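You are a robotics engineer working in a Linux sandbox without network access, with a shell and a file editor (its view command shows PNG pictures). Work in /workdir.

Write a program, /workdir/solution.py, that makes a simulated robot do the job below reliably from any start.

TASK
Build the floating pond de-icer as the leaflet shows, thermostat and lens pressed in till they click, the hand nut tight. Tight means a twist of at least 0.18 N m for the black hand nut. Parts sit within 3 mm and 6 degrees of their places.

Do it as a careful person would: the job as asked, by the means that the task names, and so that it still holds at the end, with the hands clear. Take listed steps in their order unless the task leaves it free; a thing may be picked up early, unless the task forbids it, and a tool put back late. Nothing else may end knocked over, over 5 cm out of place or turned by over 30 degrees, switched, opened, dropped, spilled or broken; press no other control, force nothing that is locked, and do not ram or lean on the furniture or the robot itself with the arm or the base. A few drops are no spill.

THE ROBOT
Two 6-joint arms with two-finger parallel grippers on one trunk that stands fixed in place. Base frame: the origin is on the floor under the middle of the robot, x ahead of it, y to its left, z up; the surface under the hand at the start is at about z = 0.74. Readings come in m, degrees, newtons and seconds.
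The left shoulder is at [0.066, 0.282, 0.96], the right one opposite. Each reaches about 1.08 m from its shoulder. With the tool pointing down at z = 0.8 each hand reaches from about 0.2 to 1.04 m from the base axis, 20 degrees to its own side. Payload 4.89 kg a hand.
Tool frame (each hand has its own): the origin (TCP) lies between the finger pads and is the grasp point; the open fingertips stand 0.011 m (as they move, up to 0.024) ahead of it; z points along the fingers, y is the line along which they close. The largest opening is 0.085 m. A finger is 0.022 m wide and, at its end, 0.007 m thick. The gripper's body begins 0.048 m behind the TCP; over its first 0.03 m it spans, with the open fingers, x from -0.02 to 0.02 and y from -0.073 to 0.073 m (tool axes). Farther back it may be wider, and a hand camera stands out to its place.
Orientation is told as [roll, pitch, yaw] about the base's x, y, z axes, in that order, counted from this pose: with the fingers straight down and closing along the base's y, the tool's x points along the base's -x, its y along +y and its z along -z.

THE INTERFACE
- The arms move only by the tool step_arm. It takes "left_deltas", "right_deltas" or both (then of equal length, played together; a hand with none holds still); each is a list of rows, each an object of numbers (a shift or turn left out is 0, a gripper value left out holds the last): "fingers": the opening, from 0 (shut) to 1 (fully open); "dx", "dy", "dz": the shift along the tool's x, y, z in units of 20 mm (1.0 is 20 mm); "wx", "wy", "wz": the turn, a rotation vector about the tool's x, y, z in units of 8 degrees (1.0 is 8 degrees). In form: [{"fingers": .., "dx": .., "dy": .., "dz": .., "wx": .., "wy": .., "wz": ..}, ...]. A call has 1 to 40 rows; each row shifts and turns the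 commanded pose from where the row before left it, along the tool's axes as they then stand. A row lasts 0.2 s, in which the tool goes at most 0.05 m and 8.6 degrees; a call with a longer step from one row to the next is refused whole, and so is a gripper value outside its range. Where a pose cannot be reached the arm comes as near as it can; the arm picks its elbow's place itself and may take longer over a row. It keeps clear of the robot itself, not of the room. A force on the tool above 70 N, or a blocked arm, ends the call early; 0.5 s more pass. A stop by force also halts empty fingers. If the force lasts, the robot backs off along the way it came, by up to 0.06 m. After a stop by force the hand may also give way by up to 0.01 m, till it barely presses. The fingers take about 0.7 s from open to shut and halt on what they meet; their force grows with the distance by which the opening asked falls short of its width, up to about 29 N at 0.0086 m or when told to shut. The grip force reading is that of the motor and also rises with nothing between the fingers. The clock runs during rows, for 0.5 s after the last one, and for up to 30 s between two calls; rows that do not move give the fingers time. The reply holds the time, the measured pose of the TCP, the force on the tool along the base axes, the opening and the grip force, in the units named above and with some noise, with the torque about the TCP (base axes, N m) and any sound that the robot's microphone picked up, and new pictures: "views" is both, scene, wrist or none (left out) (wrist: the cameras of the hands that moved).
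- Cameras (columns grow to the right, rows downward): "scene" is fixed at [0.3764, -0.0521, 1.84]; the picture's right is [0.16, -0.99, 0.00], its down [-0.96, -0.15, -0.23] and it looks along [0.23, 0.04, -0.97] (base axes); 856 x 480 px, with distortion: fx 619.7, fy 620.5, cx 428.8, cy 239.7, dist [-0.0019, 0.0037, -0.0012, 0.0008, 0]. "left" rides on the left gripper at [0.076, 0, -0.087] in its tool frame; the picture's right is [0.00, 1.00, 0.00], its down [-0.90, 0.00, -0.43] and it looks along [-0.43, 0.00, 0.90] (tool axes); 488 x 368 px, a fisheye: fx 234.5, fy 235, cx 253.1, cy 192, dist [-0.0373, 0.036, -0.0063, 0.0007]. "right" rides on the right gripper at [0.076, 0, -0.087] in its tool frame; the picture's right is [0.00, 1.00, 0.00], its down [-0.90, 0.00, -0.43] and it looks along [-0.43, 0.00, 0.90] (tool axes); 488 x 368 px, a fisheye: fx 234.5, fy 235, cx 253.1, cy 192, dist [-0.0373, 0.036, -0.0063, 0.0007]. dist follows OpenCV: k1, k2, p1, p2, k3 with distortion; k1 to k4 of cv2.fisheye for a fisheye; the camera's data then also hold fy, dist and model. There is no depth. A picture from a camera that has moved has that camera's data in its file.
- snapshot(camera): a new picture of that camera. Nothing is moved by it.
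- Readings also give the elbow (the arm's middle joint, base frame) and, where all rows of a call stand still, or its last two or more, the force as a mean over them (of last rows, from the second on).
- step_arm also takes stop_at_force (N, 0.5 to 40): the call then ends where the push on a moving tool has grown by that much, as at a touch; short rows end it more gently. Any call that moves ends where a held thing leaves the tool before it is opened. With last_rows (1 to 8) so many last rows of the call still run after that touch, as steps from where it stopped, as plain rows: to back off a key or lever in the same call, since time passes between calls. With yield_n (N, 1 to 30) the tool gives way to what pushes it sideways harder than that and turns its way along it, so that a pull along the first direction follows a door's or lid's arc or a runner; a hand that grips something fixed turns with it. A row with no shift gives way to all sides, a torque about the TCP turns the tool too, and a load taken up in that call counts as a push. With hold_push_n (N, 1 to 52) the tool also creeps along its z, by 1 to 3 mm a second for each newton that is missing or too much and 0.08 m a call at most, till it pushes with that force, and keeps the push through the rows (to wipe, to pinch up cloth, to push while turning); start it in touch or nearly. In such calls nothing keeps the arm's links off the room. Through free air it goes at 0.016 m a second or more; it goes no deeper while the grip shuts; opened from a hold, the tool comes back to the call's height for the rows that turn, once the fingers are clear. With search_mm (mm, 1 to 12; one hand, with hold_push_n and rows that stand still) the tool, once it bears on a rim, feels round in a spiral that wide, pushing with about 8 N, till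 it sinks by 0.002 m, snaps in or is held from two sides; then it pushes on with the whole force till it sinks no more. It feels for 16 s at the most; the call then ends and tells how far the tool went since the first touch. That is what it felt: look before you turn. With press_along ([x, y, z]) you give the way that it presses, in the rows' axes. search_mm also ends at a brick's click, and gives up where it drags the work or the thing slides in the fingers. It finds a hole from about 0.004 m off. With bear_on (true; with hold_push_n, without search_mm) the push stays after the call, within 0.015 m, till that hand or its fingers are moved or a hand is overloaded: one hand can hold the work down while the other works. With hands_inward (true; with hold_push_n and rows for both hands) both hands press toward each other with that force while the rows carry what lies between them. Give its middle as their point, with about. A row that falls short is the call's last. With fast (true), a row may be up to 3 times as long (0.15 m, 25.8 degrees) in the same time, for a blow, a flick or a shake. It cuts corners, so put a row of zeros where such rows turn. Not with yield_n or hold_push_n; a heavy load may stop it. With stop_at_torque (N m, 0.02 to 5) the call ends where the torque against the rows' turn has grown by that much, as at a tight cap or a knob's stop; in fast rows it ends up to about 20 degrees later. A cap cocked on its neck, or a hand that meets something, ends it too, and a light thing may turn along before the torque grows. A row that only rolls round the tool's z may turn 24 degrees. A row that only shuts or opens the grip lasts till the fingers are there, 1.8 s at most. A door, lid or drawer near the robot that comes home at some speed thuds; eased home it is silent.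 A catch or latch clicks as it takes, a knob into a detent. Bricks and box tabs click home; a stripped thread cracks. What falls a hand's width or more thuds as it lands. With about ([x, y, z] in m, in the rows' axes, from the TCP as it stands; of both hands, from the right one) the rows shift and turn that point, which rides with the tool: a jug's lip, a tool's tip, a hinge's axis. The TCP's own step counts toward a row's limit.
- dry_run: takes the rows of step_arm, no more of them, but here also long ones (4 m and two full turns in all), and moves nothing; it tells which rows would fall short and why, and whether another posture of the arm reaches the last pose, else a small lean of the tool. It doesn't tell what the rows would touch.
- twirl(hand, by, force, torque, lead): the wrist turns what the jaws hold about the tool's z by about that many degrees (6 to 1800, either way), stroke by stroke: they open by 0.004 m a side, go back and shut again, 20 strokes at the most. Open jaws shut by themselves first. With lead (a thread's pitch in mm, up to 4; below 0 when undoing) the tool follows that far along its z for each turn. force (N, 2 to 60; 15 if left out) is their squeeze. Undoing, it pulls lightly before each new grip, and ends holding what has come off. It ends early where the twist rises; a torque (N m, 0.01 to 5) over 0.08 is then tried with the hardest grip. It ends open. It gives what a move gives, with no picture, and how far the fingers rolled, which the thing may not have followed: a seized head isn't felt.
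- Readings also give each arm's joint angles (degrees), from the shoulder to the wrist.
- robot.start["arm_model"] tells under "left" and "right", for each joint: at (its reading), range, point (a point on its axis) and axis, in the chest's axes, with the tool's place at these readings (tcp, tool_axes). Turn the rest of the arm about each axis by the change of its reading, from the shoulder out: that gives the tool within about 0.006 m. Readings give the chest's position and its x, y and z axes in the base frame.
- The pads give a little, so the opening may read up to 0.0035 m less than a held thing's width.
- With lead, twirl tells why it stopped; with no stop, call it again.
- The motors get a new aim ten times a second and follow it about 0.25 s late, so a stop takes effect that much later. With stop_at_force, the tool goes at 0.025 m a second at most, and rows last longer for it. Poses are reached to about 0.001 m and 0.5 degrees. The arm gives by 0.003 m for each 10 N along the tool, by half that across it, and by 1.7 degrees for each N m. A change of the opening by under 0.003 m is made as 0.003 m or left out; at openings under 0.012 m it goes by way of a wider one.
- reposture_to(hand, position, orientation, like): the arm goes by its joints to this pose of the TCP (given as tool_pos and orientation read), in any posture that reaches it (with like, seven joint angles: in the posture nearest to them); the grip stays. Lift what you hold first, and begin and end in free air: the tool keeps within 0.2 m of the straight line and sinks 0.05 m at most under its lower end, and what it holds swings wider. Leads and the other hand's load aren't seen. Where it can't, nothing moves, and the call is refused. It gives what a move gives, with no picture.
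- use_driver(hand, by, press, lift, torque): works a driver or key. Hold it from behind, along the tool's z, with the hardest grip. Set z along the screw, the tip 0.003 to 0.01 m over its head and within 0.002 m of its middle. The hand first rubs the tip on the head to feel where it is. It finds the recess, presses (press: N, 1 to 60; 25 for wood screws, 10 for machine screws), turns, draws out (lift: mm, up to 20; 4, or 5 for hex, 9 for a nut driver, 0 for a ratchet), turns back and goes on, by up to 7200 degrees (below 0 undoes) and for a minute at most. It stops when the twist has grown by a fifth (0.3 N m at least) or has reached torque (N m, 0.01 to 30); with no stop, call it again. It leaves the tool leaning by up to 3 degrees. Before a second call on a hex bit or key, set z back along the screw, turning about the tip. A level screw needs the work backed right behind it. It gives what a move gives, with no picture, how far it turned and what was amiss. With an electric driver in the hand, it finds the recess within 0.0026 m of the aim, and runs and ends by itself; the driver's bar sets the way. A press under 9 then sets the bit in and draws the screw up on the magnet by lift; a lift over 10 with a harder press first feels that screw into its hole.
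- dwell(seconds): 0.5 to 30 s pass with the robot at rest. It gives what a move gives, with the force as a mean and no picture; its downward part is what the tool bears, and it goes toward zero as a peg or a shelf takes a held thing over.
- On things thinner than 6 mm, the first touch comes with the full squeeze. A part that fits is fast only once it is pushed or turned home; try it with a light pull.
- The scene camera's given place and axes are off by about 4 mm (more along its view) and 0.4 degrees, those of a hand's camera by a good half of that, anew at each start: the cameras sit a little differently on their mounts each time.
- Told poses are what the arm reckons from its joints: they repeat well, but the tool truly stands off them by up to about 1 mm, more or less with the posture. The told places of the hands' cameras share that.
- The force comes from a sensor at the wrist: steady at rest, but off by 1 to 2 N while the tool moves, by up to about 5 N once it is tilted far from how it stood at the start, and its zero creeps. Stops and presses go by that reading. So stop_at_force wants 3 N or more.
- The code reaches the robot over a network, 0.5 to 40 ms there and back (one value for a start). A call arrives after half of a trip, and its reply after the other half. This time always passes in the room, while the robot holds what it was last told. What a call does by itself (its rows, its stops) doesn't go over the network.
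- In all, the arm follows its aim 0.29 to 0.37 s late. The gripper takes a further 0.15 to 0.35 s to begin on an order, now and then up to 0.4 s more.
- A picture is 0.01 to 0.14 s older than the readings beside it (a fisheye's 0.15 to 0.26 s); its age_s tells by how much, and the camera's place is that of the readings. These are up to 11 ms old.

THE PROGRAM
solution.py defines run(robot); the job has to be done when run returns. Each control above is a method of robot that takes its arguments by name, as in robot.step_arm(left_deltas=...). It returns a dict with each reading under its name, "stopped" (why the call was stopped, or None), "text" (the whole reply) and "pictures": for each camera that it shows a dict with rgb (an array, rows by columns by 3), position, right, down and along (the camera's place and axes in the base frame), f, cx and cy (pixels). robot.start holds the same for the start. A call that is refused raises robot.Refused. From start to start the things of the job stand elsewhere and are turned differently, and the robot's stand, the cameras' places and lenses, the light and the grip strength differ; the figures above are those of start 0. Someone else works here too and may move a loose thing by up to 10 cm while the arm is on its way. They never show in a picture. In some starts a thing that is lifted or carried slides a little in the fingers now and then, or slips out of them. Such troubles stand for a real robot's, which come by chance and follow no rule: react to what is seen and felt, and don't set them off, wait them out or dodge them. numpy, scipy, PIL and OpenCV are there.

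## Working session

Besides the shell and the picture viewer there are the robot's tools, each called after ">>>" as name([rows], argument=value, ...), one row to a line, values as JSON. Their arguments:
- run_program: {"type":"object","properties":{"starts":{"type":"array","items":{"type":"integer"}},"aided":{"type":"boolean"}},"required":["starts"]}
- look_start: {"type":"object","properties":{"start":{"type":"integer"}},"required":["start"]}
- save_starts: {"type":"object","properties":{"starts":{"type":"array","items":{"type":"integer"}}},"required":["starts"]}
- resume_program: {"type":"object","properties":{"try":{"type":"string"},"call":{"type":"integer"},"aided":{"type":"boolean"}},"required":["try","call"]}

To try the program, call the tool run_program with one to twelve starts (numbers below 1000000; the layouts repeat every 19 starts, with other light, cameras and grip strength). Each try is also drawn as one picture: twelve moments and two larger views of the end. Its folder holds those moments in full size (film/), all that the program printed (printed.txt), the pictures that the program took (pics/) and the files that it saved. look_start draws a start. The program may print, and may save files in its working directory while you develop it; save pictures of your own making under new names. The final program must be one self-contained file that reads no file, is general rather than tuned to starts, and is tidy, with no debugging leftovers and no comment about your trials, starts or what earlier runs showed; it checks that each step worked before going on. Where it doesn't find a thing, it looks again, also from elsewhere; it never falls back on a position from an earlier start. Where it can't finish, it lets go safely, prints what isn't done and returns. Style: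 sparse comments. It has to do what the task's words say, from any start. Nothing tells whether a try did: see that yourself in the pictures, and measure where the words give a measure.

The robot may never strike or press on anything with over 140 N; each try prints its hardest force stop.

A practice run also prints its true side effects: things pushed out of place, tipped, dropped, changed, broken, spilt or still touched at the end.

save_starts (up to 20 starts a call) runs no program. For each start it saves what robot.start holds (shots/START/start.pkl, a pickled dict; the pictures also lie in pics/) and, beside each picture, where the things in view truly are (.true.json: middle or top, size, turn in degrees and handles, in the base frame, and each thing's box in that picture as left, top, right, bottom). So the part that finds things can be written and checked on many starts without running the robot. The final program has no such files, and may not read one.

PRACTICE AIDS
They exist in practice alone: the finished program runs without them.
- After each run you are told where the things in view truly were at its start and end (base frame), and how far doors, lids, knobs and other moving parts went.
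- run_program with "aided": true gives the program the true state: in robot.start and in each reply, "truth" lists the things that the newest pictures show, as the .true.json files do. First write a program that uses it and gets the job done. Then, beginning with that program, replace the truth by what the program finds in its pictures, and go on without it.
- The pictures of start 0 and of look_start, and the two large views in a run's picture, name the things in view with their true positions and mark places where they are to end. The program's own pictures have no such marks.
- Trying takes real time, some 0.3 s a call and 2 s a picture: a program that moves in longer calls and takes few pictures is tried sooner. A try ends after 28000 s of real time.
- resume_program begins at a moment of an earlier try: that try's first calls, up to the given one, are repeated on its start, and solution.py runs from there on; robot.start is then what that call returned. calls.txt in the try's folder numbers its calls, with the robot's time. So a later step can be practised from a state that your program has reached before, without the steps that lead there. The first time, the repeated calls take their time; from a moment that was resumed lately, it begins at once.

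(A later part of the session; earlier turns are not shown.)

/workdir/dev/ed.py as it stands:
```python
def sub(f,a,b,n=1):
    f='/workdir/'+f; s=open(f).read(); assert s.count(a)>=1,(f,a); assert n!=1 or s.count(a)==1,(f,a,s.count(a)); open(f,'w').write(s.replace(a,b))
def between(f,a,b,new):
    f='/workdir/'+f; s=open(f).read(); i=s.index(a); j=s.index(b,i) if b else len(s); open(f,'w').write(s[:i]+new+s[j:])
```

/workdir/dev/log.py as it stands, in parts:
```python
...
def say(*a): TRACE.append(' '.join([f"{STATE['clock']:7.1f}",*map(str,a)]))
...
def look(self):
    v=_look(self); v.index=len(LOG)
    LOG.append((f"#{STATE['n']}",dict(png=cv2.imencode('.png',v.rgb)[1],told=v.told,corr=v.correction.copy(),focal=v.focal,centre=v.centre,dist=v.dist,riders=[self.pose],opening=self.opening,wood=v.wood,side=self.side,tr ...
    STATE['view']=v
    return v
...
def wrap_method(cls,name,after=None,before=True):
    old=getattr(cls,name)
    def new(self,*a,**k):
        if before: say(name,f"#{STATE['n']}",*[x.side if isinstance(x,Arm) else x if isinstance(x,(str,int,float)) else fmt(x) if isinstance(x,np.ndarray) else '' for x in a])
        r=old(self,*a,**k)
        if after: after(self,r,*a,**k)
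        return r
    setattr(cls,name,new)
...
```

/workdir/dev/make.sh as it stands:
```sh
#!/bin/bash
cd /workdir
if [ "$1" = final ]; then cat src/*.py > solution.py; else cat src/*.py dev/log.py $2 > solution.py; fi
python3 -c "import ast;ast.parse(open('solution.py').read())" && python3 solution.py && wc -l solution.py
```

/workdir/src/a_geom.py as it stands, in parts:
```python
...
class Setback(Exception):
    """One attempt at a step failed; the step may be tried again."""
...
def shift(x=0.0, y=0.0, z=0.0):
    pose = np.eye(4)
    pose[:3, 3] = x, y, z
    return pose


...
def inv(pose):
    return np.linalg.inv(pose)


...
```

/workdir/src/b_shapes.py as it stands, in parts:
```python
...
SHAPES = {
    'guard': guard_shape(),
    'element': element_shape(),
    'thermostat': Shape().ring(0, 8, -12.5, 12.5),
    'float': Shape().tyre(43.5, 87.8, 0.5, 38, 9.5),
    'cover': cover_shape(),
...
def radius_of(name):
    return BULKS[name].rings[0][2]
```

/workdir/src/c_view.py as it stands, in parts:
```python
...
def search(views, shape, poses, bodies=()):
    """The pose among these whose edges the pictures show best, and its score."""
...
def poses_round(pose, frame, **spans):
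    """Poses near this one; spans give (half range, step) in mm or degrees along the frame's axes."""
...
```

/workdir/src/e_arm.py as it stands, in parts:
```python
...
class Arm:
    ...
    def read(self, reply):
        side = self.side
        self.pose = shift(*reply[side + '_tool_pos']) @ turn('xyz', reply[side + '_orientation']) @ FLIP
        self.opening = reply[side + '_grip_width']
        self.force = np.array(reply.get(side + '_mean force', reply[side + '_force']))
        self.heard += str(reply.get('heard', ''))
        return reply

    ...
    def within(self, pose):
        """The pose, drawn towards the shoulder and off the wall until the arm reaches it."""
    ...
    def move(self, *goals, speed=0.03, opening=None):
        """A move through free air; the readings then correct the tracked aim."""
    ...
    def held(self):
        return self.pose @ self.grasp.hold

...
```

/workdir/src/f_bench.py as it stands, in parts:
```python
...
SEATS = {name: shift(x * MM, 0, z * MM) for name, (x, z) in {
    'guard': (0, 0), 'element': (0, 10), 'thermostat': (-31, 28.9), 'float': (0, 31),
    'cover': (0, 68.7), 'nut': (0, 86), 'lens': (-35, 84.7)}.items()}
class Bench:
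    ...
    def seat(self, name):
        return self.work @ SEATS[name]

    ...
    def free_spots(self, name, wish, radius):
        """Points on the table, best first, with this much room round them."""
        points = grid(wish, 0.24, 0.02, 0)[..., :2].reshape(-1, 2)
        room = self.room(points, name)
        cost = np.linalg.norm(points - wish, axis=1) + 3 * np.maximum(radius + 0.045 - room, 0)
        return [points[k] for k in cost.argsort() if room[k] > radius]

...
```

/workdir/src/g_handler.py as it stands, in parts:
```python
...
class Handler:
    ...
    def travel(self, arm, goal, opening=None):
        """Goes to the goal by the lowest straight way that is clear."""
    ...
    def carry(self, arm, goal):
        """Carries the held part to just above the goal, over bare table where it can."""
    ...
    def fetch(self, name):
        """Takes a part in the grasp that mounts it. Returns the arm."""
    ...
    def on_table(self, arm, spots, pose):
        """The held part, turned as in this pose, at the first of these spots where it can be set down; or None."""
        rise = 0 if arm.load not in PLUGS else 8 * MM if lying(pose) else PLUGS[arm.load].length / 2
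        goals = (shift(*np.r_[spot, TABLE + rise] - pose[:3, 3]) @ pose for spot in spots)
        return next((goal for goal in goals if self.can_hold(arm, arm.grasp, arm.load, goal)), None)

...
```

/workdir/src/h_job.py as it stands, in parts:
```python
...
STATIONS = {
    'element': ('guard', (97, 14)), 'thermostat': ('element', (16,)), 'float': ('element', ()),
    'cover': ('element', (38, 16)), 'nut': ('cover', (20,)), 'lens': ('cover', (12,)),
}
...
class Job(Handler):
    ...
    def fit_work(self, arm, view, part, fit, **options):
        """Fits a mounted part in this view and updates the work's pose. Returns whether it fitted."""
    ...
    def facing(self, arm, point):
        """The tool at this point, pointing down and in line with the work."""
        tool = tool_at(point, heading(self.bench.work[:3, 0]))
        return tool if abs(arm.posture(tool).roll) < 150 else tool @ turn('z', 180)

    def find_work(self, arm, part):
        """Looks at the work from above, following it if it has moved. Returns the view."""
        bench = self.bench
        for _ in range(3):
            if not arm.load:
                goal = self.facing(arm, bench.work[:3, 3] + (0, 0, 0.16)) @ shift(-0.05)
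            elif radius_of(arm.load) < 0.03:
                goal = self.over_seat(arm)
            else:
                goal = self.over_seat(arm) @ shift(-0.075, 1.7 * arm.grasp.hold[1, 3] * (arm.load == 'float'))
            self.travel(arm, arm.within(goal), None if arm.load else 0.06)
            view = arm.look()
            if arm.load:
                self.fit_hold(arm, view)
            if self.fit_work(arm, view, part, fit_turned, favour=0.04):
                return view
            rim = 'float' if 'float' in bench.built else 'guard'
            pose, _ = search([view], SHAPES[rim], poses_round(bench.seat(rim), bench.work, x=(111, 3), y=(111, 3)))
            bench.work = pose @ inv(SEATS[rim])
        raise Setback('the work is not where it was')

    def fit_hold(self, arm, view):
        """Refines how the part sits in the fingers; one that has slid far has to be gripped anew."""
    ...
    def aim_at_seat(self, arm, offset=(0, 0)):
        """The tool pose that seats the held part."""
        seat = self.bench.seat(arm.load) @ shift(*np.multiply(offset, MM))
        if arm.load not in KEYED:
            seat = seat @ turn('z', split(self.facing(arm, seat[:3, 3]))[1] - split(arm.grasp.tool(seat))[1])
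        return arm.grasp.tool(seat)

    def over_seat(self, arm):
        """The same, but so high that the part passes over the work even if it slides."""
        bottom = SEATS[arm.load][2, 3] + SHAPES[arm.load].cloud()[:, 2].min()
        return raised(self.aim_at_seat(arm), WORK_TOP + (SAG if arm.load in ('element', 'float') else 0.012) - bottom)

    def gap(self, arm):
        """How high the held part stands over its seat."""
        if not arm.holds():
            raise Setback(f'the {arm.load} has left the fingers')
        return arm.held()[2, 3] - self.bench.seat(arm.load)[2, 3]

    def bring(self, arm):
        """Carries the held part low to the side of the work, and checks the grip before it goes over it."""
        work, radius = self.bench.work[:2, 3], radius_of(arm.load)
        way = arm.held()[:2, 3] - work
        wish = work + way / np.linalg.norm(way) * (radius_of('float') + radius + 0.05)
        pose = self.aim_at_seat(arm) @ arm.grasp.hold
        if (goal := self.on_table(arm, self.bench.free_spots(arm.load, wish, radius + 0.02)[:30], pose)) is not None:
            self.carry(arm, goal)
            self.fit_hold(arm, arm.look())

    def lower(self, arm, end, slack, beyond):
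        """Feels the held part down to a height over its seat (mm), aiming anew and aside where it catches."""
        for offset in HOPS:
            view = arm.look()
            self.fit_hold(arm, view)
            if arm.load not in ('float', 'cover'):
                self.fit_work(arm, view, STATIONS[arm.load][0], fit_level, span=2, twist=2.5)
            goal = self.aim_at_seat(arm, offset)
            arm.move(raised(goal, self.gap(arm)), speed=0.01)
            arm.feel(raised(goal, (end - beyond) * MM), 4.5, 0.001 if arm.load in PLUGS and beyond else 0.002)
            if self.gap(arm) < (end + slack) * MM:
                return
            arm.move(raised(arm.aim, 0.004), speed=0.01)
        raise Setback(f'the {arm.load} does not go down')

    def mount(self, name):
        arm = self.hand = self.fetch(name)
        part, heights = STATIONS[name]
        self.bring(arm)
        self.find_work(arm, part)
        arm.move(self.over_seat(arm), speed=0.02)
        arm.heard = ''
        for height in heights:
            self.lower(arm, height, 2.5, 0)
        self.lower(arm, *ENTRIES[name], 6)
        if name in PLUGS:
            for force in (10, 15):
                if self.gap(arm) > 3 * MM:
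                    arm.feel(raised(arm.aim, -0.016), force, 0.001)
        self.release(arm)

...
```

```bash
cd /workdir && cat dev/log.py dev/plan.py dev/ed.py dev/t_yaw.py dev/stats.py dev/slides.py dev/ov.py
```

```text
# ======== practice-only logging layer ========
import pickle, time, traceback
LOG=[]; STATE={'clock':0,'truth':{},'n':0}
def fmt(p):
    return f"({p[0,3]*1000:.1f},{p[1,3]*1000:.1f},{(p[2,3]-TABLE)*1000:.1f}) yaw {heading(footing(p)[:3,0]):.1f} tilt {angle_between(p[:3,2],[0,0,1]):.1f}"
def fs(p):
    s=step_of(p); return str(np.round(np.r_[s[:3]*1000,np.degrees(s[3:])],1).tolist())
TRACE=[]
def say(*a): TRACE.append(' '.join([f"{STATE['clock']:7.1f}",*map(str,a)]))
def tr(name):
    t=STATE['truth'].get(name)
    if not t: return ''
    c=t['centre']; yaw=t['yaw'] if t['tilt']>45 and name in PLUGS else wrap(t['yaw']+90)
    return f" | true ({c[0]*1000:.0f},{c[1]*1000:.0f},{(c[2]-TABLE)*1000:.0f}) yaw {yaw:.0f} tilt {t['tilt']}"
import re
def short(t):
    t=re.sub(r'stopped in row (\d+) \(\w+ hand\): ',r'r\1 ',t)
    return re.sub('the (force on the tool changed by as much|torque grew by the amount).*','ok',t)[:300]
class Spy:
    def __init__(s,r): s._r=r
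    def __getattr__(s,k):
        a=getattr(s._r,k)
        if k not in ('step_arm','snapshot'): return a
        def f(**kw):
            r=a(**kw); STATE['n']+=1; STATE['clock']=r.get('clock',STATE['clock']); STATE['reply']=r
            if k=='snapshot':
                STATE['truth']={}
                for t in r.get('truth') or []:
                    for n in ORDER:
                        if t['name'].endswith(n): STATE['truth'][n]=t
            else:
                ex=[l for l in r['text'].split('\n') if not l.startswith(('left','right','chest','clock','stopped in row'))]
                side='left' if 'left_deltas' in kw else 'right'
                if r['stopped'] or ex: say(f"   >> #{STATE['n']}",side,{q:v for q,v in kw.items() if 'deltas' not in q},short(r['stopped'] or ''),ex,'z %.1f'%((r[side+'_tool_pos'][2]-TABLE)*1000),'F',r[side+'_force'],'Tz',r[side+'_wrist_torque'][2],'w',r[side+'_grip_width'])
            return r
        return f
def dump():
    pickle.dump(LOG,open('log.pkl','wb')); open('trace.txt','w').write('\n'.join(TRACE)+'\n')
_look=Arm.look
def look(self):
    v=_look(self); v.index=len(LOG)
    LOG.append((f"#{STATE['n']}",dict(png=cv2.imencode('.png',v.rgb)[1],told=v.told,corr=v.correction.copy(),focal=v.focal,centre=v.centre,dist=v.dist,riders=[self.pose],opening=self.opening,wood=v.wood,side=self.side,truth=STATE['truth'],load=self.load,hold=self.grasp.hold if self.load else None,things=JOB[0].bench.things()),[]))
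    STATE['view']=v
    return v
Arm.look=look
def note(v,name,pose): LOG[v.index][2].append((name,pose))
_fl=fit_level
def fit_level(view,name,pose,bodies=(),span=4,twist=0):
    p,m=_fl(view,name,pose,bodies,span,twist); note(view,name,p)
    say(f'  v{view.index} fit',name,fmt(p),f'm {m:.2f} moved {apart(p,pose)*1000:.1f}',tr(name)); return p,m
Job.fit_work.__defaults__=(fit_level,)
_fp=fit_plug
def fit_plug(view,name,pose,*a):
    p,q=_fp(view,name,pose,*a); note(view,name,p)
    o=Outline(view,name,p,True); l=o.rate(p)-o.settle(p@FLIP,1)[1]
    say(f'  v{view.index} plug',name,fmt(p),f'q {q:.2f} lead {l:.1f}',tr(name)); return p,q
def wrap_method(cls,name,after=None,before=True):
    old=getattr(cls,name)
    def new(self,*a,**k):
        if before: say(name,f"#{STATE['n']}",*[x.side if isinstance(x,Arm) else x if isinstance(x,(str,int,float)) else fmt(x) if isinstance(x,np.ndarray) else '' for x in a])
        r=old(self,*a,**k)
        if after: after(self,r,*a,**k)
        return r
    setattr(cls,name,new)
for n in ('mount','relocate','put','recover','click','screw','tighten','set_out','settle_in','find_work'):
    if hasattr(Job,n): wrap_method(Job,n)
wrap_method(Job,'survey',lambda s,r,*a:say('  ',s.bench.low,s.bench.leaflet is not None and fmt(s.bench.leaflet),{n:np.round(p[:2,3],3).tolist() for n,p in s.bench.places.items()}))
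wrap_method(Job,'calibrate',lambda s,r,arm,g:say('  corr',np.round(arm.correction*np.array([1000]*3+[57.3]*3),2),fmt(r)))
wrap_method(Job,'pick',lambda s,r,arm,n,g:say('  picked',fmt(arm.pose@FLIP),'w',arm.opening))
def _st(s,r,arm,n):
    p=s.bench.places[n]
    if n in PLUGS: note(STATE['view'],n,p); say(f"  v{STATE['view'].index} study",n,fmt(p),'doubt %.1f'%r,tr(n))
wrap_method(Job,'study',_st,False)
wrap_method(Job,'lower',lambda s,r,arm,*a,**k:say('  lowered gap %.1f'%(s.gap(arm)*1000)),False)
wrap_method(Job,'push_in',lambda s,r,arm,*a,**k:say('  pushed gap %.1f'%(s.gap(arm)*1000),arm.heard),False)
_fh=Job.fit_hold
def fit_hold(self,arm,view,*a,**k):
    h=arm.held(); r=_fh(self,arm,view,*a,**k); p=arm.held(); note(view,arm.load,p)
    F=arm.pose@shift(z=tip_reach(arm.opening)-6*MM)
    say(f'  v{view.index} hold',arm.load,fs(inv(F)@p@inv(h)@F),fmt(p),tr(arm.load)); return r
Job.fit_hold=fit_hold
JOB=[]; NOTES=[]
import builtins
def print(*a):
    t=' '.join(map(str,a)); say('!!',t); builtins.print(f"{STATE['clock']:.0f}",t[-330:])
_init=Job.__init__
def init(self,robot): _init(self,robot); JOB.append(self)
Job.__init__=init
_run=run
def run(robot):
    try: _run(Spy(robot))
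    except Exception: print(traceback.format_exc())
    finally:
        builtins.print('END %.0f s, cpu %.0f calls %d views %d'%(STATE['clock'],time.process_time(),STATE['n'],len(LOG))); dump()
import sys,time; sys.path.insert(0,'/workdir/dev')
from show import *
LAY=pickle.load(open('/workdir/dev/layouts.pkl','rb'))
class R:
    start=pickle.load(open('/workdir/shots/0/start.pkl','rb'))
rng=np.random.default_rng(int(sys.argv[1]) if len(sys.argv)>1 else 0)
def simulate(L,jitter):
    j=Job(R); b=j.bench; b.leaflet=L['leaflet']; b.low=L['low']; b.high=np.array([b.leaflet[0,3]+.19,b.low[1]+1.3]); j.arms[0].wall=b.high[1]
    for n in ORDER:
        t=L['T'][n]; c=t['centre']
        b.places[n]=plug_on_table(n,*c[:2],t['yaw'],90) if n in PLUGS else placed(*c[:2],0,t['yaw']+90)
    if jitter:
        n=rng.choice(ORDER); p=b.places[n]
        for _ in range(200):
            a=rng.uniform(0,6.28); q=shift(*p[:3,3]+rng.uniform(.03,.1)*np.array([np.cos(a),np.sin(a),0]))@turn('z',rng.uniform(0,360))@shift(*-p[:3,3])@p
            x,y,_=apply(inv(b.leaflet),q[:3,3])
            if all(apart(q,o)>radius_of(n)+radius_of(m)+.01 for m,o in b.things(n)) and (x<-radius_of(n)-.01 or abs(y)>.22+radius_of(n)) and (q[:2,3]>b.low+.08).all() and (q[:2,3]<b.high-.05).all(): b.places[n]=q; break
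    log=[]
    j.locate=lambda n:j.arm_for(b.places[n])
    def pick(arm,n,g):
        t=g.tool(b.places[n]); arm.load=n; arm.grasp=g; log.append(f"{n[:2]}{angle_between(t[:3,2],[0,0,-1]):.0f}"); j.last=b.places.pop(n)
    def put(arm,goal): b.places[arm.load]=goal; arm.load=None; log[-1]+='>(%.2f,%.2f)'%tuple(goal[:2,3])
    j.pick,j.put=pick,put
    try:
        j.relocate(j.locate('guard'),'guard'); b.work=b.places.pop('guard'); b.built.append('guard')
        for n in ORDER[1:]:
            arm=j.fetch(n); t=j.aim_at_seat(arm)
            if not arm.reaches(t): log.append('SEAT!')
            arm.load=None; b.built.append(n)
    except (Unfinished,Setback) as e: log.append('FAIL '+str(e)+str(np.round(b.places[n][:2,3],2))+' leaf'+str(np.round(b.leaflet[:2,3],2)))
    return ' '.join(log)
if __name__=='__main__':
  for k,L in sorted(LAY.items()):
    if len(sys.argv)==1: t=time.time(); print(k,simulate(L,False),'%.1fs'%(time.time()-t))
    else:
        for _ in range(int(sys.argv[2])):
            r=simulate(L,True)
            if 'FAIL' in r or '!' in r: print(k,r)
def sub(f,a,b,n=1):
    f='/workdir/'+f; s=open(f).read(); assert s.count(a)>=1,(f,a); assert n!=1 or s.count(a)==1,(f,a,s.count(a)); open(f,'w').write(s.replace(a,b))
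def between(f,a,b,new):
    f='/workdir/'+f; s=open(f).read(); i=s.index(a); j=s.index(b,i) if b else len(s); open(f,'w').write(s[:i]+new+s[j:])
import sys,collections; sys.path.insert(0,'/workdir/dev')
from show import *
from tune import RUNS
G=collections.defaultdict(list); rng=np.random.default_rng(0)
for run in RUNS[int(sys.argv[1])::2]:
    for i,l in enumerate(load(run)):
        d=l[1]; fits={n:p for n,p in l[2] if n in KEYED and n!=d['load']}
        for n,p in fits.items():
            if n=='guard' and d['load']=='float': n='element'; p=raised(p,.01)
            t=d['truth'].get(n)
            if not t or not d['corr'].any() or np.linalg.norm(p[:2,3]-t['centre'][:2])>.004: continue
            v=mkview(d); bodies=[(SHAPES[m],q) for m,q in d['things'] if m!=n]
            if d['load']: bodies.append((SHAPES[d['load']],d['riders'][0]@d['hold']))
            on=[m for m,q in d['things'] if apart(q,p)<.05 and m!=n]
            if not on and not d['load']: continue
            key=(n,'+'.join(m[:2] for m in on),d['load'] or '')
            P=placed(*p[:2,3],p[2,3]-TABLE,t['yaw']+90)
            q,m=fit_turned(v,n,P@turn('z',rng.uniform(0,360)),bodies)
            e=wrap(heading(q[:3,0])-heading(P[:3,0]))
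            G[key].append((abs(e),m,f'{run}/{i}'))
            for k in PLUGS:
                if k in [m for m,q in d['things'] if apart(q,p)<.05] and not d['load'] and STATIONS[k][0]==n:
                    W=q@inv(SEATS[n]); tops=[apply(W@SEATS[k],(x*MM,y*MM,PLUGS[k].length/2)) for x in (-3,0,3) for y in (-3,0,3)]
                    G[('top',k,'')].append((1-v.sample(v.paints[PLUGS[k].paint],v.project(np.array([tops]))).mean(),0,f'{run}/{i}'))
for k in sorted(G):
    g=sorted(G[k])[::-1]
    print(k,len(g),'min m %.2f'%min(x[1] for x in g),' '.join('%.1f(m%.2f) %s'%x for x in g[:4]))
import sys,glob,re,numpy as np,collections,os
M=collections.defaultdict(list)
for r in sys.argv[1:]:
  for d in sorted(glob.glob(f'/workdir/runs/{int(r):03d}_*')):
    f=d+'/trace.txt' if os.path.exists(d+'/trace.txt') else d+'/printed.txt'
    part=''; tag=d.split('/')[-1].replace('_start',':').lstrip('0'); ctx=''
    for l in open(f):
        w=l.split()
        if len(w)>3 and w[1]=='mount': part=w[3]
        if len(w)>2 and w[1] in('mount','click','screw','tighten','set_out','settle_in','pick','find_work','put'): ctx=w[1]
        m=re.search(r'v(\d+) (fit|plug|study|hold) (\w+) (?:\[.*\] )?\(([-\d.]+),([-\d.]+),([-\d.]+)\) yaw ([-\d.]+) tilt ([\d.]+)(.*)',l)
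        if m:
            v,k,n=m[1],m[2],m[3]; rest=m[9]; key=f'{k} {n}'+(' work' if k=='fit' and ctx=='find_work' else '')
            t=re.search(r'true \(([-\d]+),([-\d]+),([-\d]+)\) yaw ([-\d]+) tilt (\d+)',rest)
            for q in ('m','q','lead'):
                x=re.search(rf' {q} ([\d.]+)',rest)
                if x: M[key+' '+q+(' lying' if q=='lead' and float(m[8])==90 else '')].append((float(x[1]),f'{tag}/{v}'))
            if t: M[key+' err'].append((-np.hypot(float(m[4])-float(t[1]),float(m[5])-float(t[2])),f'{tag}/{v}'))
            if t and k=='plug' and abs(float(m[8])-float(t[5]))>20: print('STATE',tag,l.strip())
            if t and k=='plug' and t[5]=='90' and min(abs((float(m[7])-float(t[4])+o+180)%360-180) for o in (0,90,-90))>100: print('DIR',tag,l.strip())
        m=re.search(r'(lowered|pushed) gap ([-\d.]+)',l)
        if m and float(m[2])<8.9: M[f'gap {part}'].append((-float(m[2]),tag))
for k in sorted(M):
    a=sorted(M[k]); x=np.array([v for v,_ in a]); s=-1 if k.endswith('err') or k.startswith('gap') else 1
    print(f'{k:28s} n={len(a):3d} med {s*np.median(x):6.2f} best {s*x[-1]:6.2f} worst',' '.join(f'{s*v:.2f}@{t}' for v,t in a[:4]))
import sys,glob,re,numpy as np
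RISE=dict(element=34.3,float=19,cover=8.4,nut=9.3,thermostat=0,lens=0,guard=50)
for r in sys.argv[1:]:
  for d in sorted(glob.glob(f'/workdir/runs/{int(r):03d}_*')):
    tag=d.split('/')[-1].replace('_start',':').lstrip('0'); last=''; picks=0
    for l in open(d+'/trace.txt'):
        w=l.split()
        if len(w)>4 and w[1]=='pick': last=w[4]; picks+=1
        if len(w)>2 and w[1]=='picked': t0=float(w[0])
        m=re.search(r'v(\d+) hold (\w+) (?:\[.*\] )?\(([-\d.]+),([-\d.]+),([-\d.]+)\) yaw ([-\d.]+) tilt ([\d.]+).*true \(([-\d]+),([-\d]+),([-\d]+)\) yaw ([-\d]+) tilt (\d+)',l)
        if m:
            e=np.array([float(m[k]) for k in (8,9,10)])-[float(m[k]) for k in (3,4,5)]-[0,0,RISE[m[2]]]
            if abs(e[2])>1.8 or np.hypot(*e[:2])>3 or int(m[12])>1: print(tag,w[0],'v'+m[1],m[2],'SLID',np.round(e,1),'tilt',m[12],'dt %.0f'%(float(w[0])-t0))
        if 'left the tool' in l and '>>' in l: print(tag,w[0],last,'SLIP dt %.1f'%(float(w[0])-t0),re.search(r' r\d+',l)[0],l[l.index('['):].strip()[:40])
    print(tag,'picks',picks)
import sys; sys.path.insert(0,'/workdir/dev')
from show import *
def draw(l,size=400,tag='',name=None,dots=True):
    v=mkview(l[1]); items=[it for it in l[2] if name in (None,it[0])]
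    last={n:p for n,p in items}
    if not last: return cv2.resize(v.rgb,(size,size))
    pts=[]
    for n,p in last.items():
        if n in PLUGS:
            q=[]
            for s in PLUGS[n].sections:
                h=cv2.convexHull(v.project(apply(p,s)).astype(np.float32))[:,0]
                q+= [a+(b-a)*t for a,b in zip(h,np.roll(h,1,0)) for t in np.linspace(0,1,1+int(np.linalg.norm(b-a)/2),endpoint=False)]
            pts.append(np.array(q))
        else:
            t=Trace(v,SHAPES[n],p,[(SHAPES[m],q) for m,q in [*l[1].get('things',[]),*last.items()] if m!=n])
            if len(t.points): pts.append(t.project(p)[0])
    if not pts: return cv2.resize(v.rgb,(size,size))
    uv=np.vstack(pts); c=(uv.max(0)+uv.min(0))/2; k=size*.45/max(30,(uv.max(0)-uv.min(0)).max()/2)
    im=cv2.warpAffine(v.rgb,np.array([[k,0,size/2-k*c[0]],[0,k,size/2-k*c[1]]]),(size,size),flags=cv2.INTER_CUBIC)
    im=(255*(im/255)**.7).astype(np.uint8)
    for j,q in enumerate(pts if dots else []):
        for p in (q-c)*k+size/2: cv2.circle(im,(int(round(p[0])),int(round(p[1]))),1,[(0,255,0),(0,128,255),(255,0,255)][j%3],-1)
    cv2.putText(im,tag,(3,14),0,.5,(255,255,0),1)
    return im
if __name__=='__main__':
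    size=int(sys.argv[1]); ims=[]
    for a in sys.argv[2:]:
        run,idx,*name=a.split('/'); L=load(run)
        for i in eval(idx+','):
            if name==['raw']: 
                im=mkview(L[i][1]).rgb.copy(); cv2.putText(im,f'{run} v{i}',(3,14),0,.5,(255,255,0),1); im=cv2.resize(im,(size,size*368//488)); ims.append(np.vstack([im,np.zeros((size-len(im),size,3),np.uint8)]))
            else: ims.append(draw(L[i],size,f'{run} v{i}',*name))
    save('a',grid_(ims,min(len(ims),1600//size)))
```

```bash
cd /workdir && cat > /tmp/e1.py <<'EOF'
exec(open('dev/ed.py').read())
between('src/h_job.py','    def find_work(','    def fit_hold(','''    def find_work(self, arm, part):
        """Looks at the work past the empty hand, following it if it has moved. Returns the view."""
        bench = self.bench
        for _ in range(3):
            self.travel(arm, arm.within(self.facing(arm, bench.work[:3, 3] + (0, 0, 0.16)) @ shift(-0.05)), 0.06)
            view = arm.look()
            if self.fit_work(arm, view, part, fit_turned, favour=0.04):
                return view
            rim = 'float' if 'float' in bench.built else 'guard'
            pose, _ = search([view], SHAPES[rim], poses_round(bench.seat(rim), bench.work, x=(111, 3), y=(111, 3)))
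            bench.work = pose @ inv(SEATS[rim])
        raise Setback('the work is not where it was')

''')
between('src/h_job.py','    def bring(','    def lower(','''    def bring(self, arm):
        """Carries the held part low to the side of the work, and checks the grip before it goes over it."""
        work, radius = self.bench.work[:2, 3], radius_of(arm.load)
        way = arm.held()[:2, 3] - work
        wish = work + way / np.linalg.norm(way) * (radius_of('float') + radius + 0.05)
        pose = self.aim_at_seat(arm) @ arm.grasp.hold
        if (goal := self.on_table(arm, self.bench.free_spots(arm.load, wish, radius + 0.02)[:30], pose)) is not None:
            self.carry(arm, goal)
            self.fit_hold(arm, arm.look())

    def line_up(self, arm, part):
        """Takes the held part over its seat, by way of a place from which the camera sees past it."""
        aside = shift(-0.075 * (radius_of(arm.load) > 0.03), 1.7 * arm.grasp.hold[1, 3] * (arm.load == 'float'))
        self.travel(arm, arm.within(self.over_seat(arm) @ aside))
        view = arm.look()
        self.fit_hold(arm, view)
        if not self.fit_work(arm, view, part, fit_level, twist=5):
            raise Setback('the work has moved')
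        arm.move(self.over_seat(arm), speed=0.02)

''')
sub('src/h_job.py','''        arm = self.hand = self.fetch(name)
        part, heights = STATIONS[name]
        self.bring(arm)
        self.find_work(arm, part)
        arm.move(self.over_seat(arm), speed=0.02)
''','''        part, heights = STATIONS[name]
        self.find_work(self.hand, part)
        arm = self.hand = self.fetch(name)
        self.bring(arm)
        self.line_up(arm, part)
''')
sub('dev/log.py',"Job.fit_work.__defaults__=(fit_level,)\n","")
sub('dev/log.py',"for n in ('mount','relocate','put','recover','click','screw','tighten','set_out','settle_in','find_work'):","for n in ('mount','relocate','put','recover','click','run_down','tighten','set_out','settle_in','find_work','bring','line_up','release','centre_float','glance'):")
sub('dev/log.py',"wrap_method(Job,'push_in',lambda s,r,arm,*a,**k:say('  pushed gap %.1f'%(s.gap(arm)*1000),arm.heard),False)","wrap_method(Job,'nut_rise',lambda s,r,arm,*a,**k:say('  nut rise %.1f'%(r*1000)),False)")
sub('dev/plan.py',"class R:\n","class R:\n    Refused=KeyError\n")
EOF
python3 /tmp/e1.py && dev/make.sh && cat dev/show.py && python3 dev/plan.py; grep -h '!!' runs/01[345]_*/trace.txt | cut -c1-150 | head -60
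```

```text
1723 solution.py
import sys,pickle,glob
sys.path.insert(0,'/workdir/dev')
from vis import grid as grid_,save
for f in sorted(glob.glob('/workdir/src/[a-y]_*.py')): exec(open(f).read())
def mkview(d):
    T=d['told']
    if 'png' in d: d['rgb']=cv2.imdecode(d['png'],1)
    v=View(dict(rgb=d['rgb'],f=d['focal'][0],fy=d['focal'][1],cx=d['centre'][0],cy=d['centre'][1],dist=d['dist'][:5],model='fisheye',position=T[:3,3],right=T[:3,0],down=T[:3,1],along=T[:3,2]),d['corr'].copy(),(gripper_shape(d.get('opening',.016)),d['riders'][0]),d.get('wood'))
    return v
def overlay(v,items,tag='',size=400,minr=35,dots=True,first=False):
    pts=[]
    for i,(n,p) in enumerate(items):
        t=Trace(v,SHAPES[n],p,[(SHAPES[m],q) for j,(m,q) in enumerate(items) if j!=i])
        if len(t.points): pts.append(t.project(p)[0])
    if not pts: pts=[np.array([[100,20.],[400,300]])]
    uv=pts[0] if first else np.vstack(pts); c=(uv.max(0)+uv.min(0))/2; k=size*.45/max(minr,(uv.max(0)-uv.min(0)).max()/2)
    im=cv2.warpAffine(v.rgb,np.array([[k,0,size/2-k*c[0]],[0,k,size/2-k*c[1]]]),(size,size),flags=cv2.INTER_CUBIC)
    im=(255*(im/255)**.75).astype(np.uint8)
    for j,q in enumerate(pts if dots else []):
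        for p in (q-c)*k+size/2: cv2.circle(im,(int(round(p[0])),int(round(p[1]))),1,[(0,255,0),(0,128,255),(255,0,255)][j%3],-1)
    cv2.putText(im,tag,(3,14),0,.5,(255,255,0),1)
    return im
def folder(run):
    r,_,st=str(run).partition(':')
    return glob.glob(f'/workdir/runs/{int(r):03d}_start{st or "*"}')[0]
def load(run): return pickle.load(open(folder(run)+'/log.pkl','rb'))
if __name__=='__main__':
    L=load(sys.argv[1])
    if len(sys.argv)==2: print([(i,l[0],l[2][0][0] if l[2] else '') for i,l in enumerate(L)])
    else:
        idx=eval(sys.argv[2]); size=int(sys.argv[3]) if len(sys.argv)>3 else 320
        save("a",grid_([overlay(mkview(L[i][1]),L[i][2],f'{i} {L[i][0]}',size) for i in idx],1600//size))
0 gu0>(0.54,-0.02) el0 th0>(0.50,-0.25) th55>(0.50,-0.25) th0 fl0 co0 nu0 le0>(0.50,0.25) le55>(0.50,0.25) le0 1.1s
1 gu0>(0.56,0.08) el0 th0>(0.50,-0.25) th55>(0.50,-0.25) th0 fl0 co0 nu0 le55>(0.50,0.25) le0 0.6s
2 gu0>(0.56,0.00) el0 th55>(0.50,-0.25) th0 fl0 co0 nu12>(0.50,-0.25) nu0 le0>(0.50,0.25) le55>(0.50,0.25) le0 0.7s
3 gu0>(0.56,0.00) el0 th0>(0.50,-0.25) th55>(0.50,-0.25) th0 fl0 co0 nu0 le0>(0.50,0.25) le55>(0.50,0.25) le0 0.9s
4 gu0>(0.50,0.12) el0 th0>(0.50,-0.25) th55>(0.50,-0.25) th0 fl0 co0 nu0 le0>(0.50,0.29) le55>(0.50,0.33) le0 1.1s
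5 gu0>(0.56,0.00) el0 th55>(0.67,-0.41) th0 fl0 co0 nu0 le0>(0.50,0.25) le55>(0.50,0.25) le0 0.7s
6 gu0>(0.50,-0.00) el0 th0>(0.50,0.25) th55>(0.50,0.25) th0 fl0 co0 nu0 le0>(0.50,0.25) le55>(0.50,0.25) le0 1.0s
7 gu0>(0.46,0.14) el0 th0>(0.50,-0.25) th55>(0.50,-0.25) th0 fl0 co0 nu0 le0>(0.50,0.31) le55>(0.58,0.27) le0 1.2s
8 gu0>(0.56,-0.02) el0 th55>(0.58,-0.28) th0 fl0 co0 nu0 le0>(0.50,0.25) le55>(0.50,0.25) le0 0.8s
9 gu0>(0.56,0.00) el0 th55>(0.79,-0.29) th0 fl0 co0 nu0 le55>(0.50,0.25) le0 0.4s
10 gu0>(0.56,0.00) el0 th0>(0.50,-0.25) th55>(0.50,-0.25) th0 fl0 co0 nu0 le0>(0.50,0.25) le55>(0.50,0.25) le0 1.0s
11 gu0>(0.54,0.00) el0 th0>(0.50,-0.25) th55>(0.50,-0.25) th0 fl0 co0 nu0 le0>(0.50,0.25) le55>(0.50,0.25) le0 1.0s
12 gu0>(0.56,0.00) el0 th55>(0.67,-0.42) th0 fl0 co0 nu0 le0>(0.50,-0.25) le55>(0.50,-0.25) le0 0.7s
13 gu0>(0.56,0.00) el0 th0>(0.50,-0.25) th55>(0.50,-0.25) th0 fl0 co0 nu0 le32>(0.50,0.25) le55>(0.50,0.25) le0 0.6s
14 gu0>(0.52,0.10) el0 th0>(0.50,0.27) th55>(0.50,0.27) th0 fl0 co0 nu0 le0>(0.50,0.27) le55>(0.50,0.31) le0 0.9s
15 gu0>(0.46,0.06) el0 th0>(0.50,0.25) th55>(0.50,0.25) th0 fl0 co0 nu0 le12>(0.50,0.25) le55>(0.48,0.27) le0 0.9s
16 gu0>(0.62,0.00) el0 th0>(0.50,-0.25) th55>(0.50,-0.25) th0 fl0 co0 nu0 le0>(0.50,0.25) le55>(0.50,0.25) le0 1.4s
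17 gu0>(0.54,0.00) el0 th55>(0.75,-0.22) th0 fl0 co0 nu0 le55>(0.50,0.25) le0 0.6s
18 gu0>(0.42,0.00) el0 th55>(0.60,-0.45) th0 fl0 co0 nu0 le0>(0.50,0.25) le55>(0.50,0.25) le0 0.8s
  167.4 !! Trying again: the right arm stopped: stopped in row 5 (right hand): the held thing left the tool; the commanded pose is now the measured on
  346.8 !! Trying again: the right arm stopped: stopped in row 4 (right hand): the held thing left the tool; the commanded pose is now the measured on
  448.7 !! Trying again: the cover does not go down.
  619.6 !! Trying again: the left arm stopped: stopped in row 25 (left hand): the held thing left the tool; the commanded pose is now the measured one
  289.4 !! Trying again: the float has moved.
  392.8 !! Trying again: the float does not go down.
  552.7 !! Trying again: the cover does not go down.
  669.9 !! Trying again: the cover does not go down.
  706.6 !! Trying again: the right arm stopped: stopped in row 16 (right hand): the held thing left the tool; the commanded pose is now the measured o
  187.1 !! Trying again: the element does not go down.
  221.0 !! Trying again: the right arm stopped: stopped in row 13 (right hand): the held thing left the tool; the commanded pose is now the measured o
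  518.7 !! Trying again: the float does not go down.
  633.6 !! Trying again: the float does not go down.
  757.4 !! Trying again: the right arm stopped: stopped in row 11 (right hand): the held thing left the tool; the commanded pose is now the measured o
  778.2 !! Trying again: the right arm stopped: stopped in row 7 (right hand): the held thing left the tool; the commanded pose is now the measured on
  586.0 !! Trying again: the left arm stopped: stopped in row 6 (left hand): the held thing left the tool; the commanded pose is now the measured one.
   52.0 !! Trying again: the right arm stopped: stopped in row 6 (right hand): the held thing left the tool; the commanded pose is now the measured on
  140.7 !! Trying again: the right arm stopped: stopped in row 16 (right hand): the held thing left the tool; the commanded pose is now the measured o
  247.9 !! Trying again: the element does not go down.
  369.6 !! Trying again: the right arm stopped: stopped in row 14 (right hand): the held thing left the tool; the commanded pose is now the measured o
  397.0 !! Trying again: the right arm stopped: stopped in row 10 (right hand): the held thing left the tool; the commanded pose is now the measured o
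  636.1 !! Trying again: the float does not go down.
  800.7 !! Trying again: the cover does not go down.
  808.9 !! Trying again: the right arm stopped: stopped in row 22 (right hand): the held thing left the tool; the commanded pose is now the measured o
  832.4 !! Trying again: the right arm stopped: stopped in row 15 (right hand): the held thing left the tool; the commanded pose is now the measured o
  932.0 !! Trying again: the cover does not go down.
 1047.8 !! Trying again: the cover does not go down.
 1054.5 !! Trying again: the right arm stopped: stopped in row 15 (right hand): the held thing left the tool; the commanded pose is now the measured o
 1154.7 !! Trying again: the cover does not go down.
 1154.7 !! Not done: a step keeps failing.
```

>>> run_program(starts=[56,52,57], aided=true)

```text
start 56: the program ran to its end; ended at 296 s after 137 calls; force stops 0; side effects: di float is still touched; picture: runs/016_start56/film.png
truly, at the start (base frame, m): slotted heater guard middle [0.714, -0.105, 0.79], turned -91.0 degrees; heating element middle [0.487, -0.195, 0.774], turned 78.0 degrees; ring float middle [0.622, 0.117, 0.759], turned -64.0 degrees; teal cover middle [0.752, -0.295, 0.748], turned -113.0 degrees; red thermostat middle [0.598, -0.453, 0.748], turned 34.0 degrees; black hand nut middle [0.535, -0.453, 0.749], turned 146.0 degrees; amber lens middle [0.77, 0.195, 0.748], turned -169.0 degrees; leaflet middle [0.94, 0.022, 0.873], turned -88.0 degrees
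truly, at the end (base frame, m): slotted heater guard middle [0.422, 0.001, 0.79], turned -91.0 degrees; heating element middle [0.422, 0.002, 0.784], turned -92.0 degrees; ring float middle [0.616, 0.112, 0.794], turned -51.0 degrees; teal cover middle [0.752, -0.295, 0.748], turned -113.0 degrees; red thermostat middle [0.391, 0.003, 0.769], turned -87.0 degrees; black hand nut middle [0.535, -0.453, 0.749], turned 146.0 degrees; amber lens middle [0.77, 0.195, 0.748], turned -169.0 degrees; leaflet middle [0.94, 0.022, 0.873], turned -88.0 degrees
296 side))
                                ~~~~~~~~~~~~~~^^^^^
  File "solution.py", line 1427, in over_seat
    bottom = SEATS[arm.load][2, 3] + SHAPES[arm.load].cloud()[:, 2].min()
                                     ~~~~~~~~~~~~~~~~~~~~~~~~^^^^^^
IndexError: too many indices for array: array is 1-dimensional, but 2 were indexed

END 296 s, cpu 16 calls 137 views 44

start 52: the program ran to its end; ended at 375 s after 173 calls; force stops 0; side effects: di float is still touched; picture: runs/016_start52/film.png
truly, at the start (base frame, m): slotted heater guard middle [0.772, 0.107, 0.79], turned -85.0 degrees; heating element middle [0.64, -0.063, 0.774], turned -153.0 degrees; ring float middle [0.763, 0.334, 0.759], turned -140.0 degrees; teal cover middle [0.802, -0.084, 0.748], turned -85.0 degrees; red thermostat middle [0.899, 0.112, 0.748], turned -25.0 degrees; black hand nut middle [0.735, -0.214, 0.749], turned -15.0 degrees; amber lens middle [0.853, 0.548, 0.748], turned -151.0 degrees
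truly, at the end (base frame, m): slotted heater guard middle [0.522, 0.102, 0.79], turned -91.0 degrees; heating element middle [0.522, 0.102, 0.784], turned -90.0 degrees; ring float middle [0.684, 0.258, 0.794], turned -155.0 degrees; teal cover middle [0.802, -0.084, 0.748], turned -85.0 degrees; red thermostat middle [0.491, 0.102, 0.769], turned -108.0 degrees; black hand nut middle [0.735, -0.214, 0.749], turned -15.0 degrees; amber lens middle [0.853, 0.548, 0.748], turned -151.0 degrees; leaflet middle [1.049, 0.1, 0.873], turned -90.0 degrees
186 Trying again: the thermostat has slipped out of the fingers.
375 side))
                                ~~~~~~~~~~~~~~^^^^^
  File "solution.py", line 1427, in over_seat
    bottom = SEATS[arm.load][2, 3] + SHAPES[arm.load].cloud()[:, 2].min()
                                     ~~~~~~~~~~~~~~~~~~~~~~~~^^^^^^
IndexError: too many indices for array: array is 1-dimensional, but 2 were indexed

END 375 s, cpu 19 calls 173 views 54

start 57: the program ran to its end; ended at 327 s after 157 calls; force stops 0; side effects: di float is still touched; picture: runs/016_start57/film.png
truly, at the start (base frame, m): slotted heater guard middle [0.576, -0.025, 0.79], turned 28.0 degrees; heating element middle [0.593, -0.237, 0.774], turned 156.0 degrees; ring float middle [0.636, 0.197, 0.759], turned -177.0 degrees; teal cover middle [0.878, -0.359, 0.748], turned -72.0 degrees; red thermostat middle [0.711, -0.357, 0.748], turned 24.0 degrees; black hand nut middle [0.624, -0.45, 0.749], turned 122.0 degrees; amber lens middle [0.792, 0.228, 0.748], turned 64.0 degrees
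truly, at the end (base frame, m): slotted heater guard middle [0.557, -0.02, 0.79], turned -89.0 degrees; heating element middle [0.558, -0.02, 0.784], turned -88.0 degrees; ring float middle [0.636, 0.192, 0.794], turned -174.0 degrees; teal cover middle [0.878, -0.359, 0.748], turned -72.0 degrees; red thermostat middle [0.527, -0.021, 0.769], turned 121.0 degrees; black hand nut middle [0.624, -0.45, 0.749], turned 122.0 degrees; amber lens middle [0.792, 0.228, 0.748], turned 64.0 degrees; leaflet middle [0.933, -0.033, 0.873], turned -88.0 degrees
327 side))
                                ~~~~~~~~~~~~~~^^^^^
  File "solution.py", line 1427, in over_seat
    bottom = SEATS[arm.load][2, 3] + SHAPES[arm.load].cloud()[:, 2].min()
                                     ~~~~~~~~~~~~~~~~~~~~~~~~^^^^^^
IndexError: too many indices for array: array is 1-dimensional, but 2 were indexed

END 327 s, cpu 17 calls 157 views 49
```

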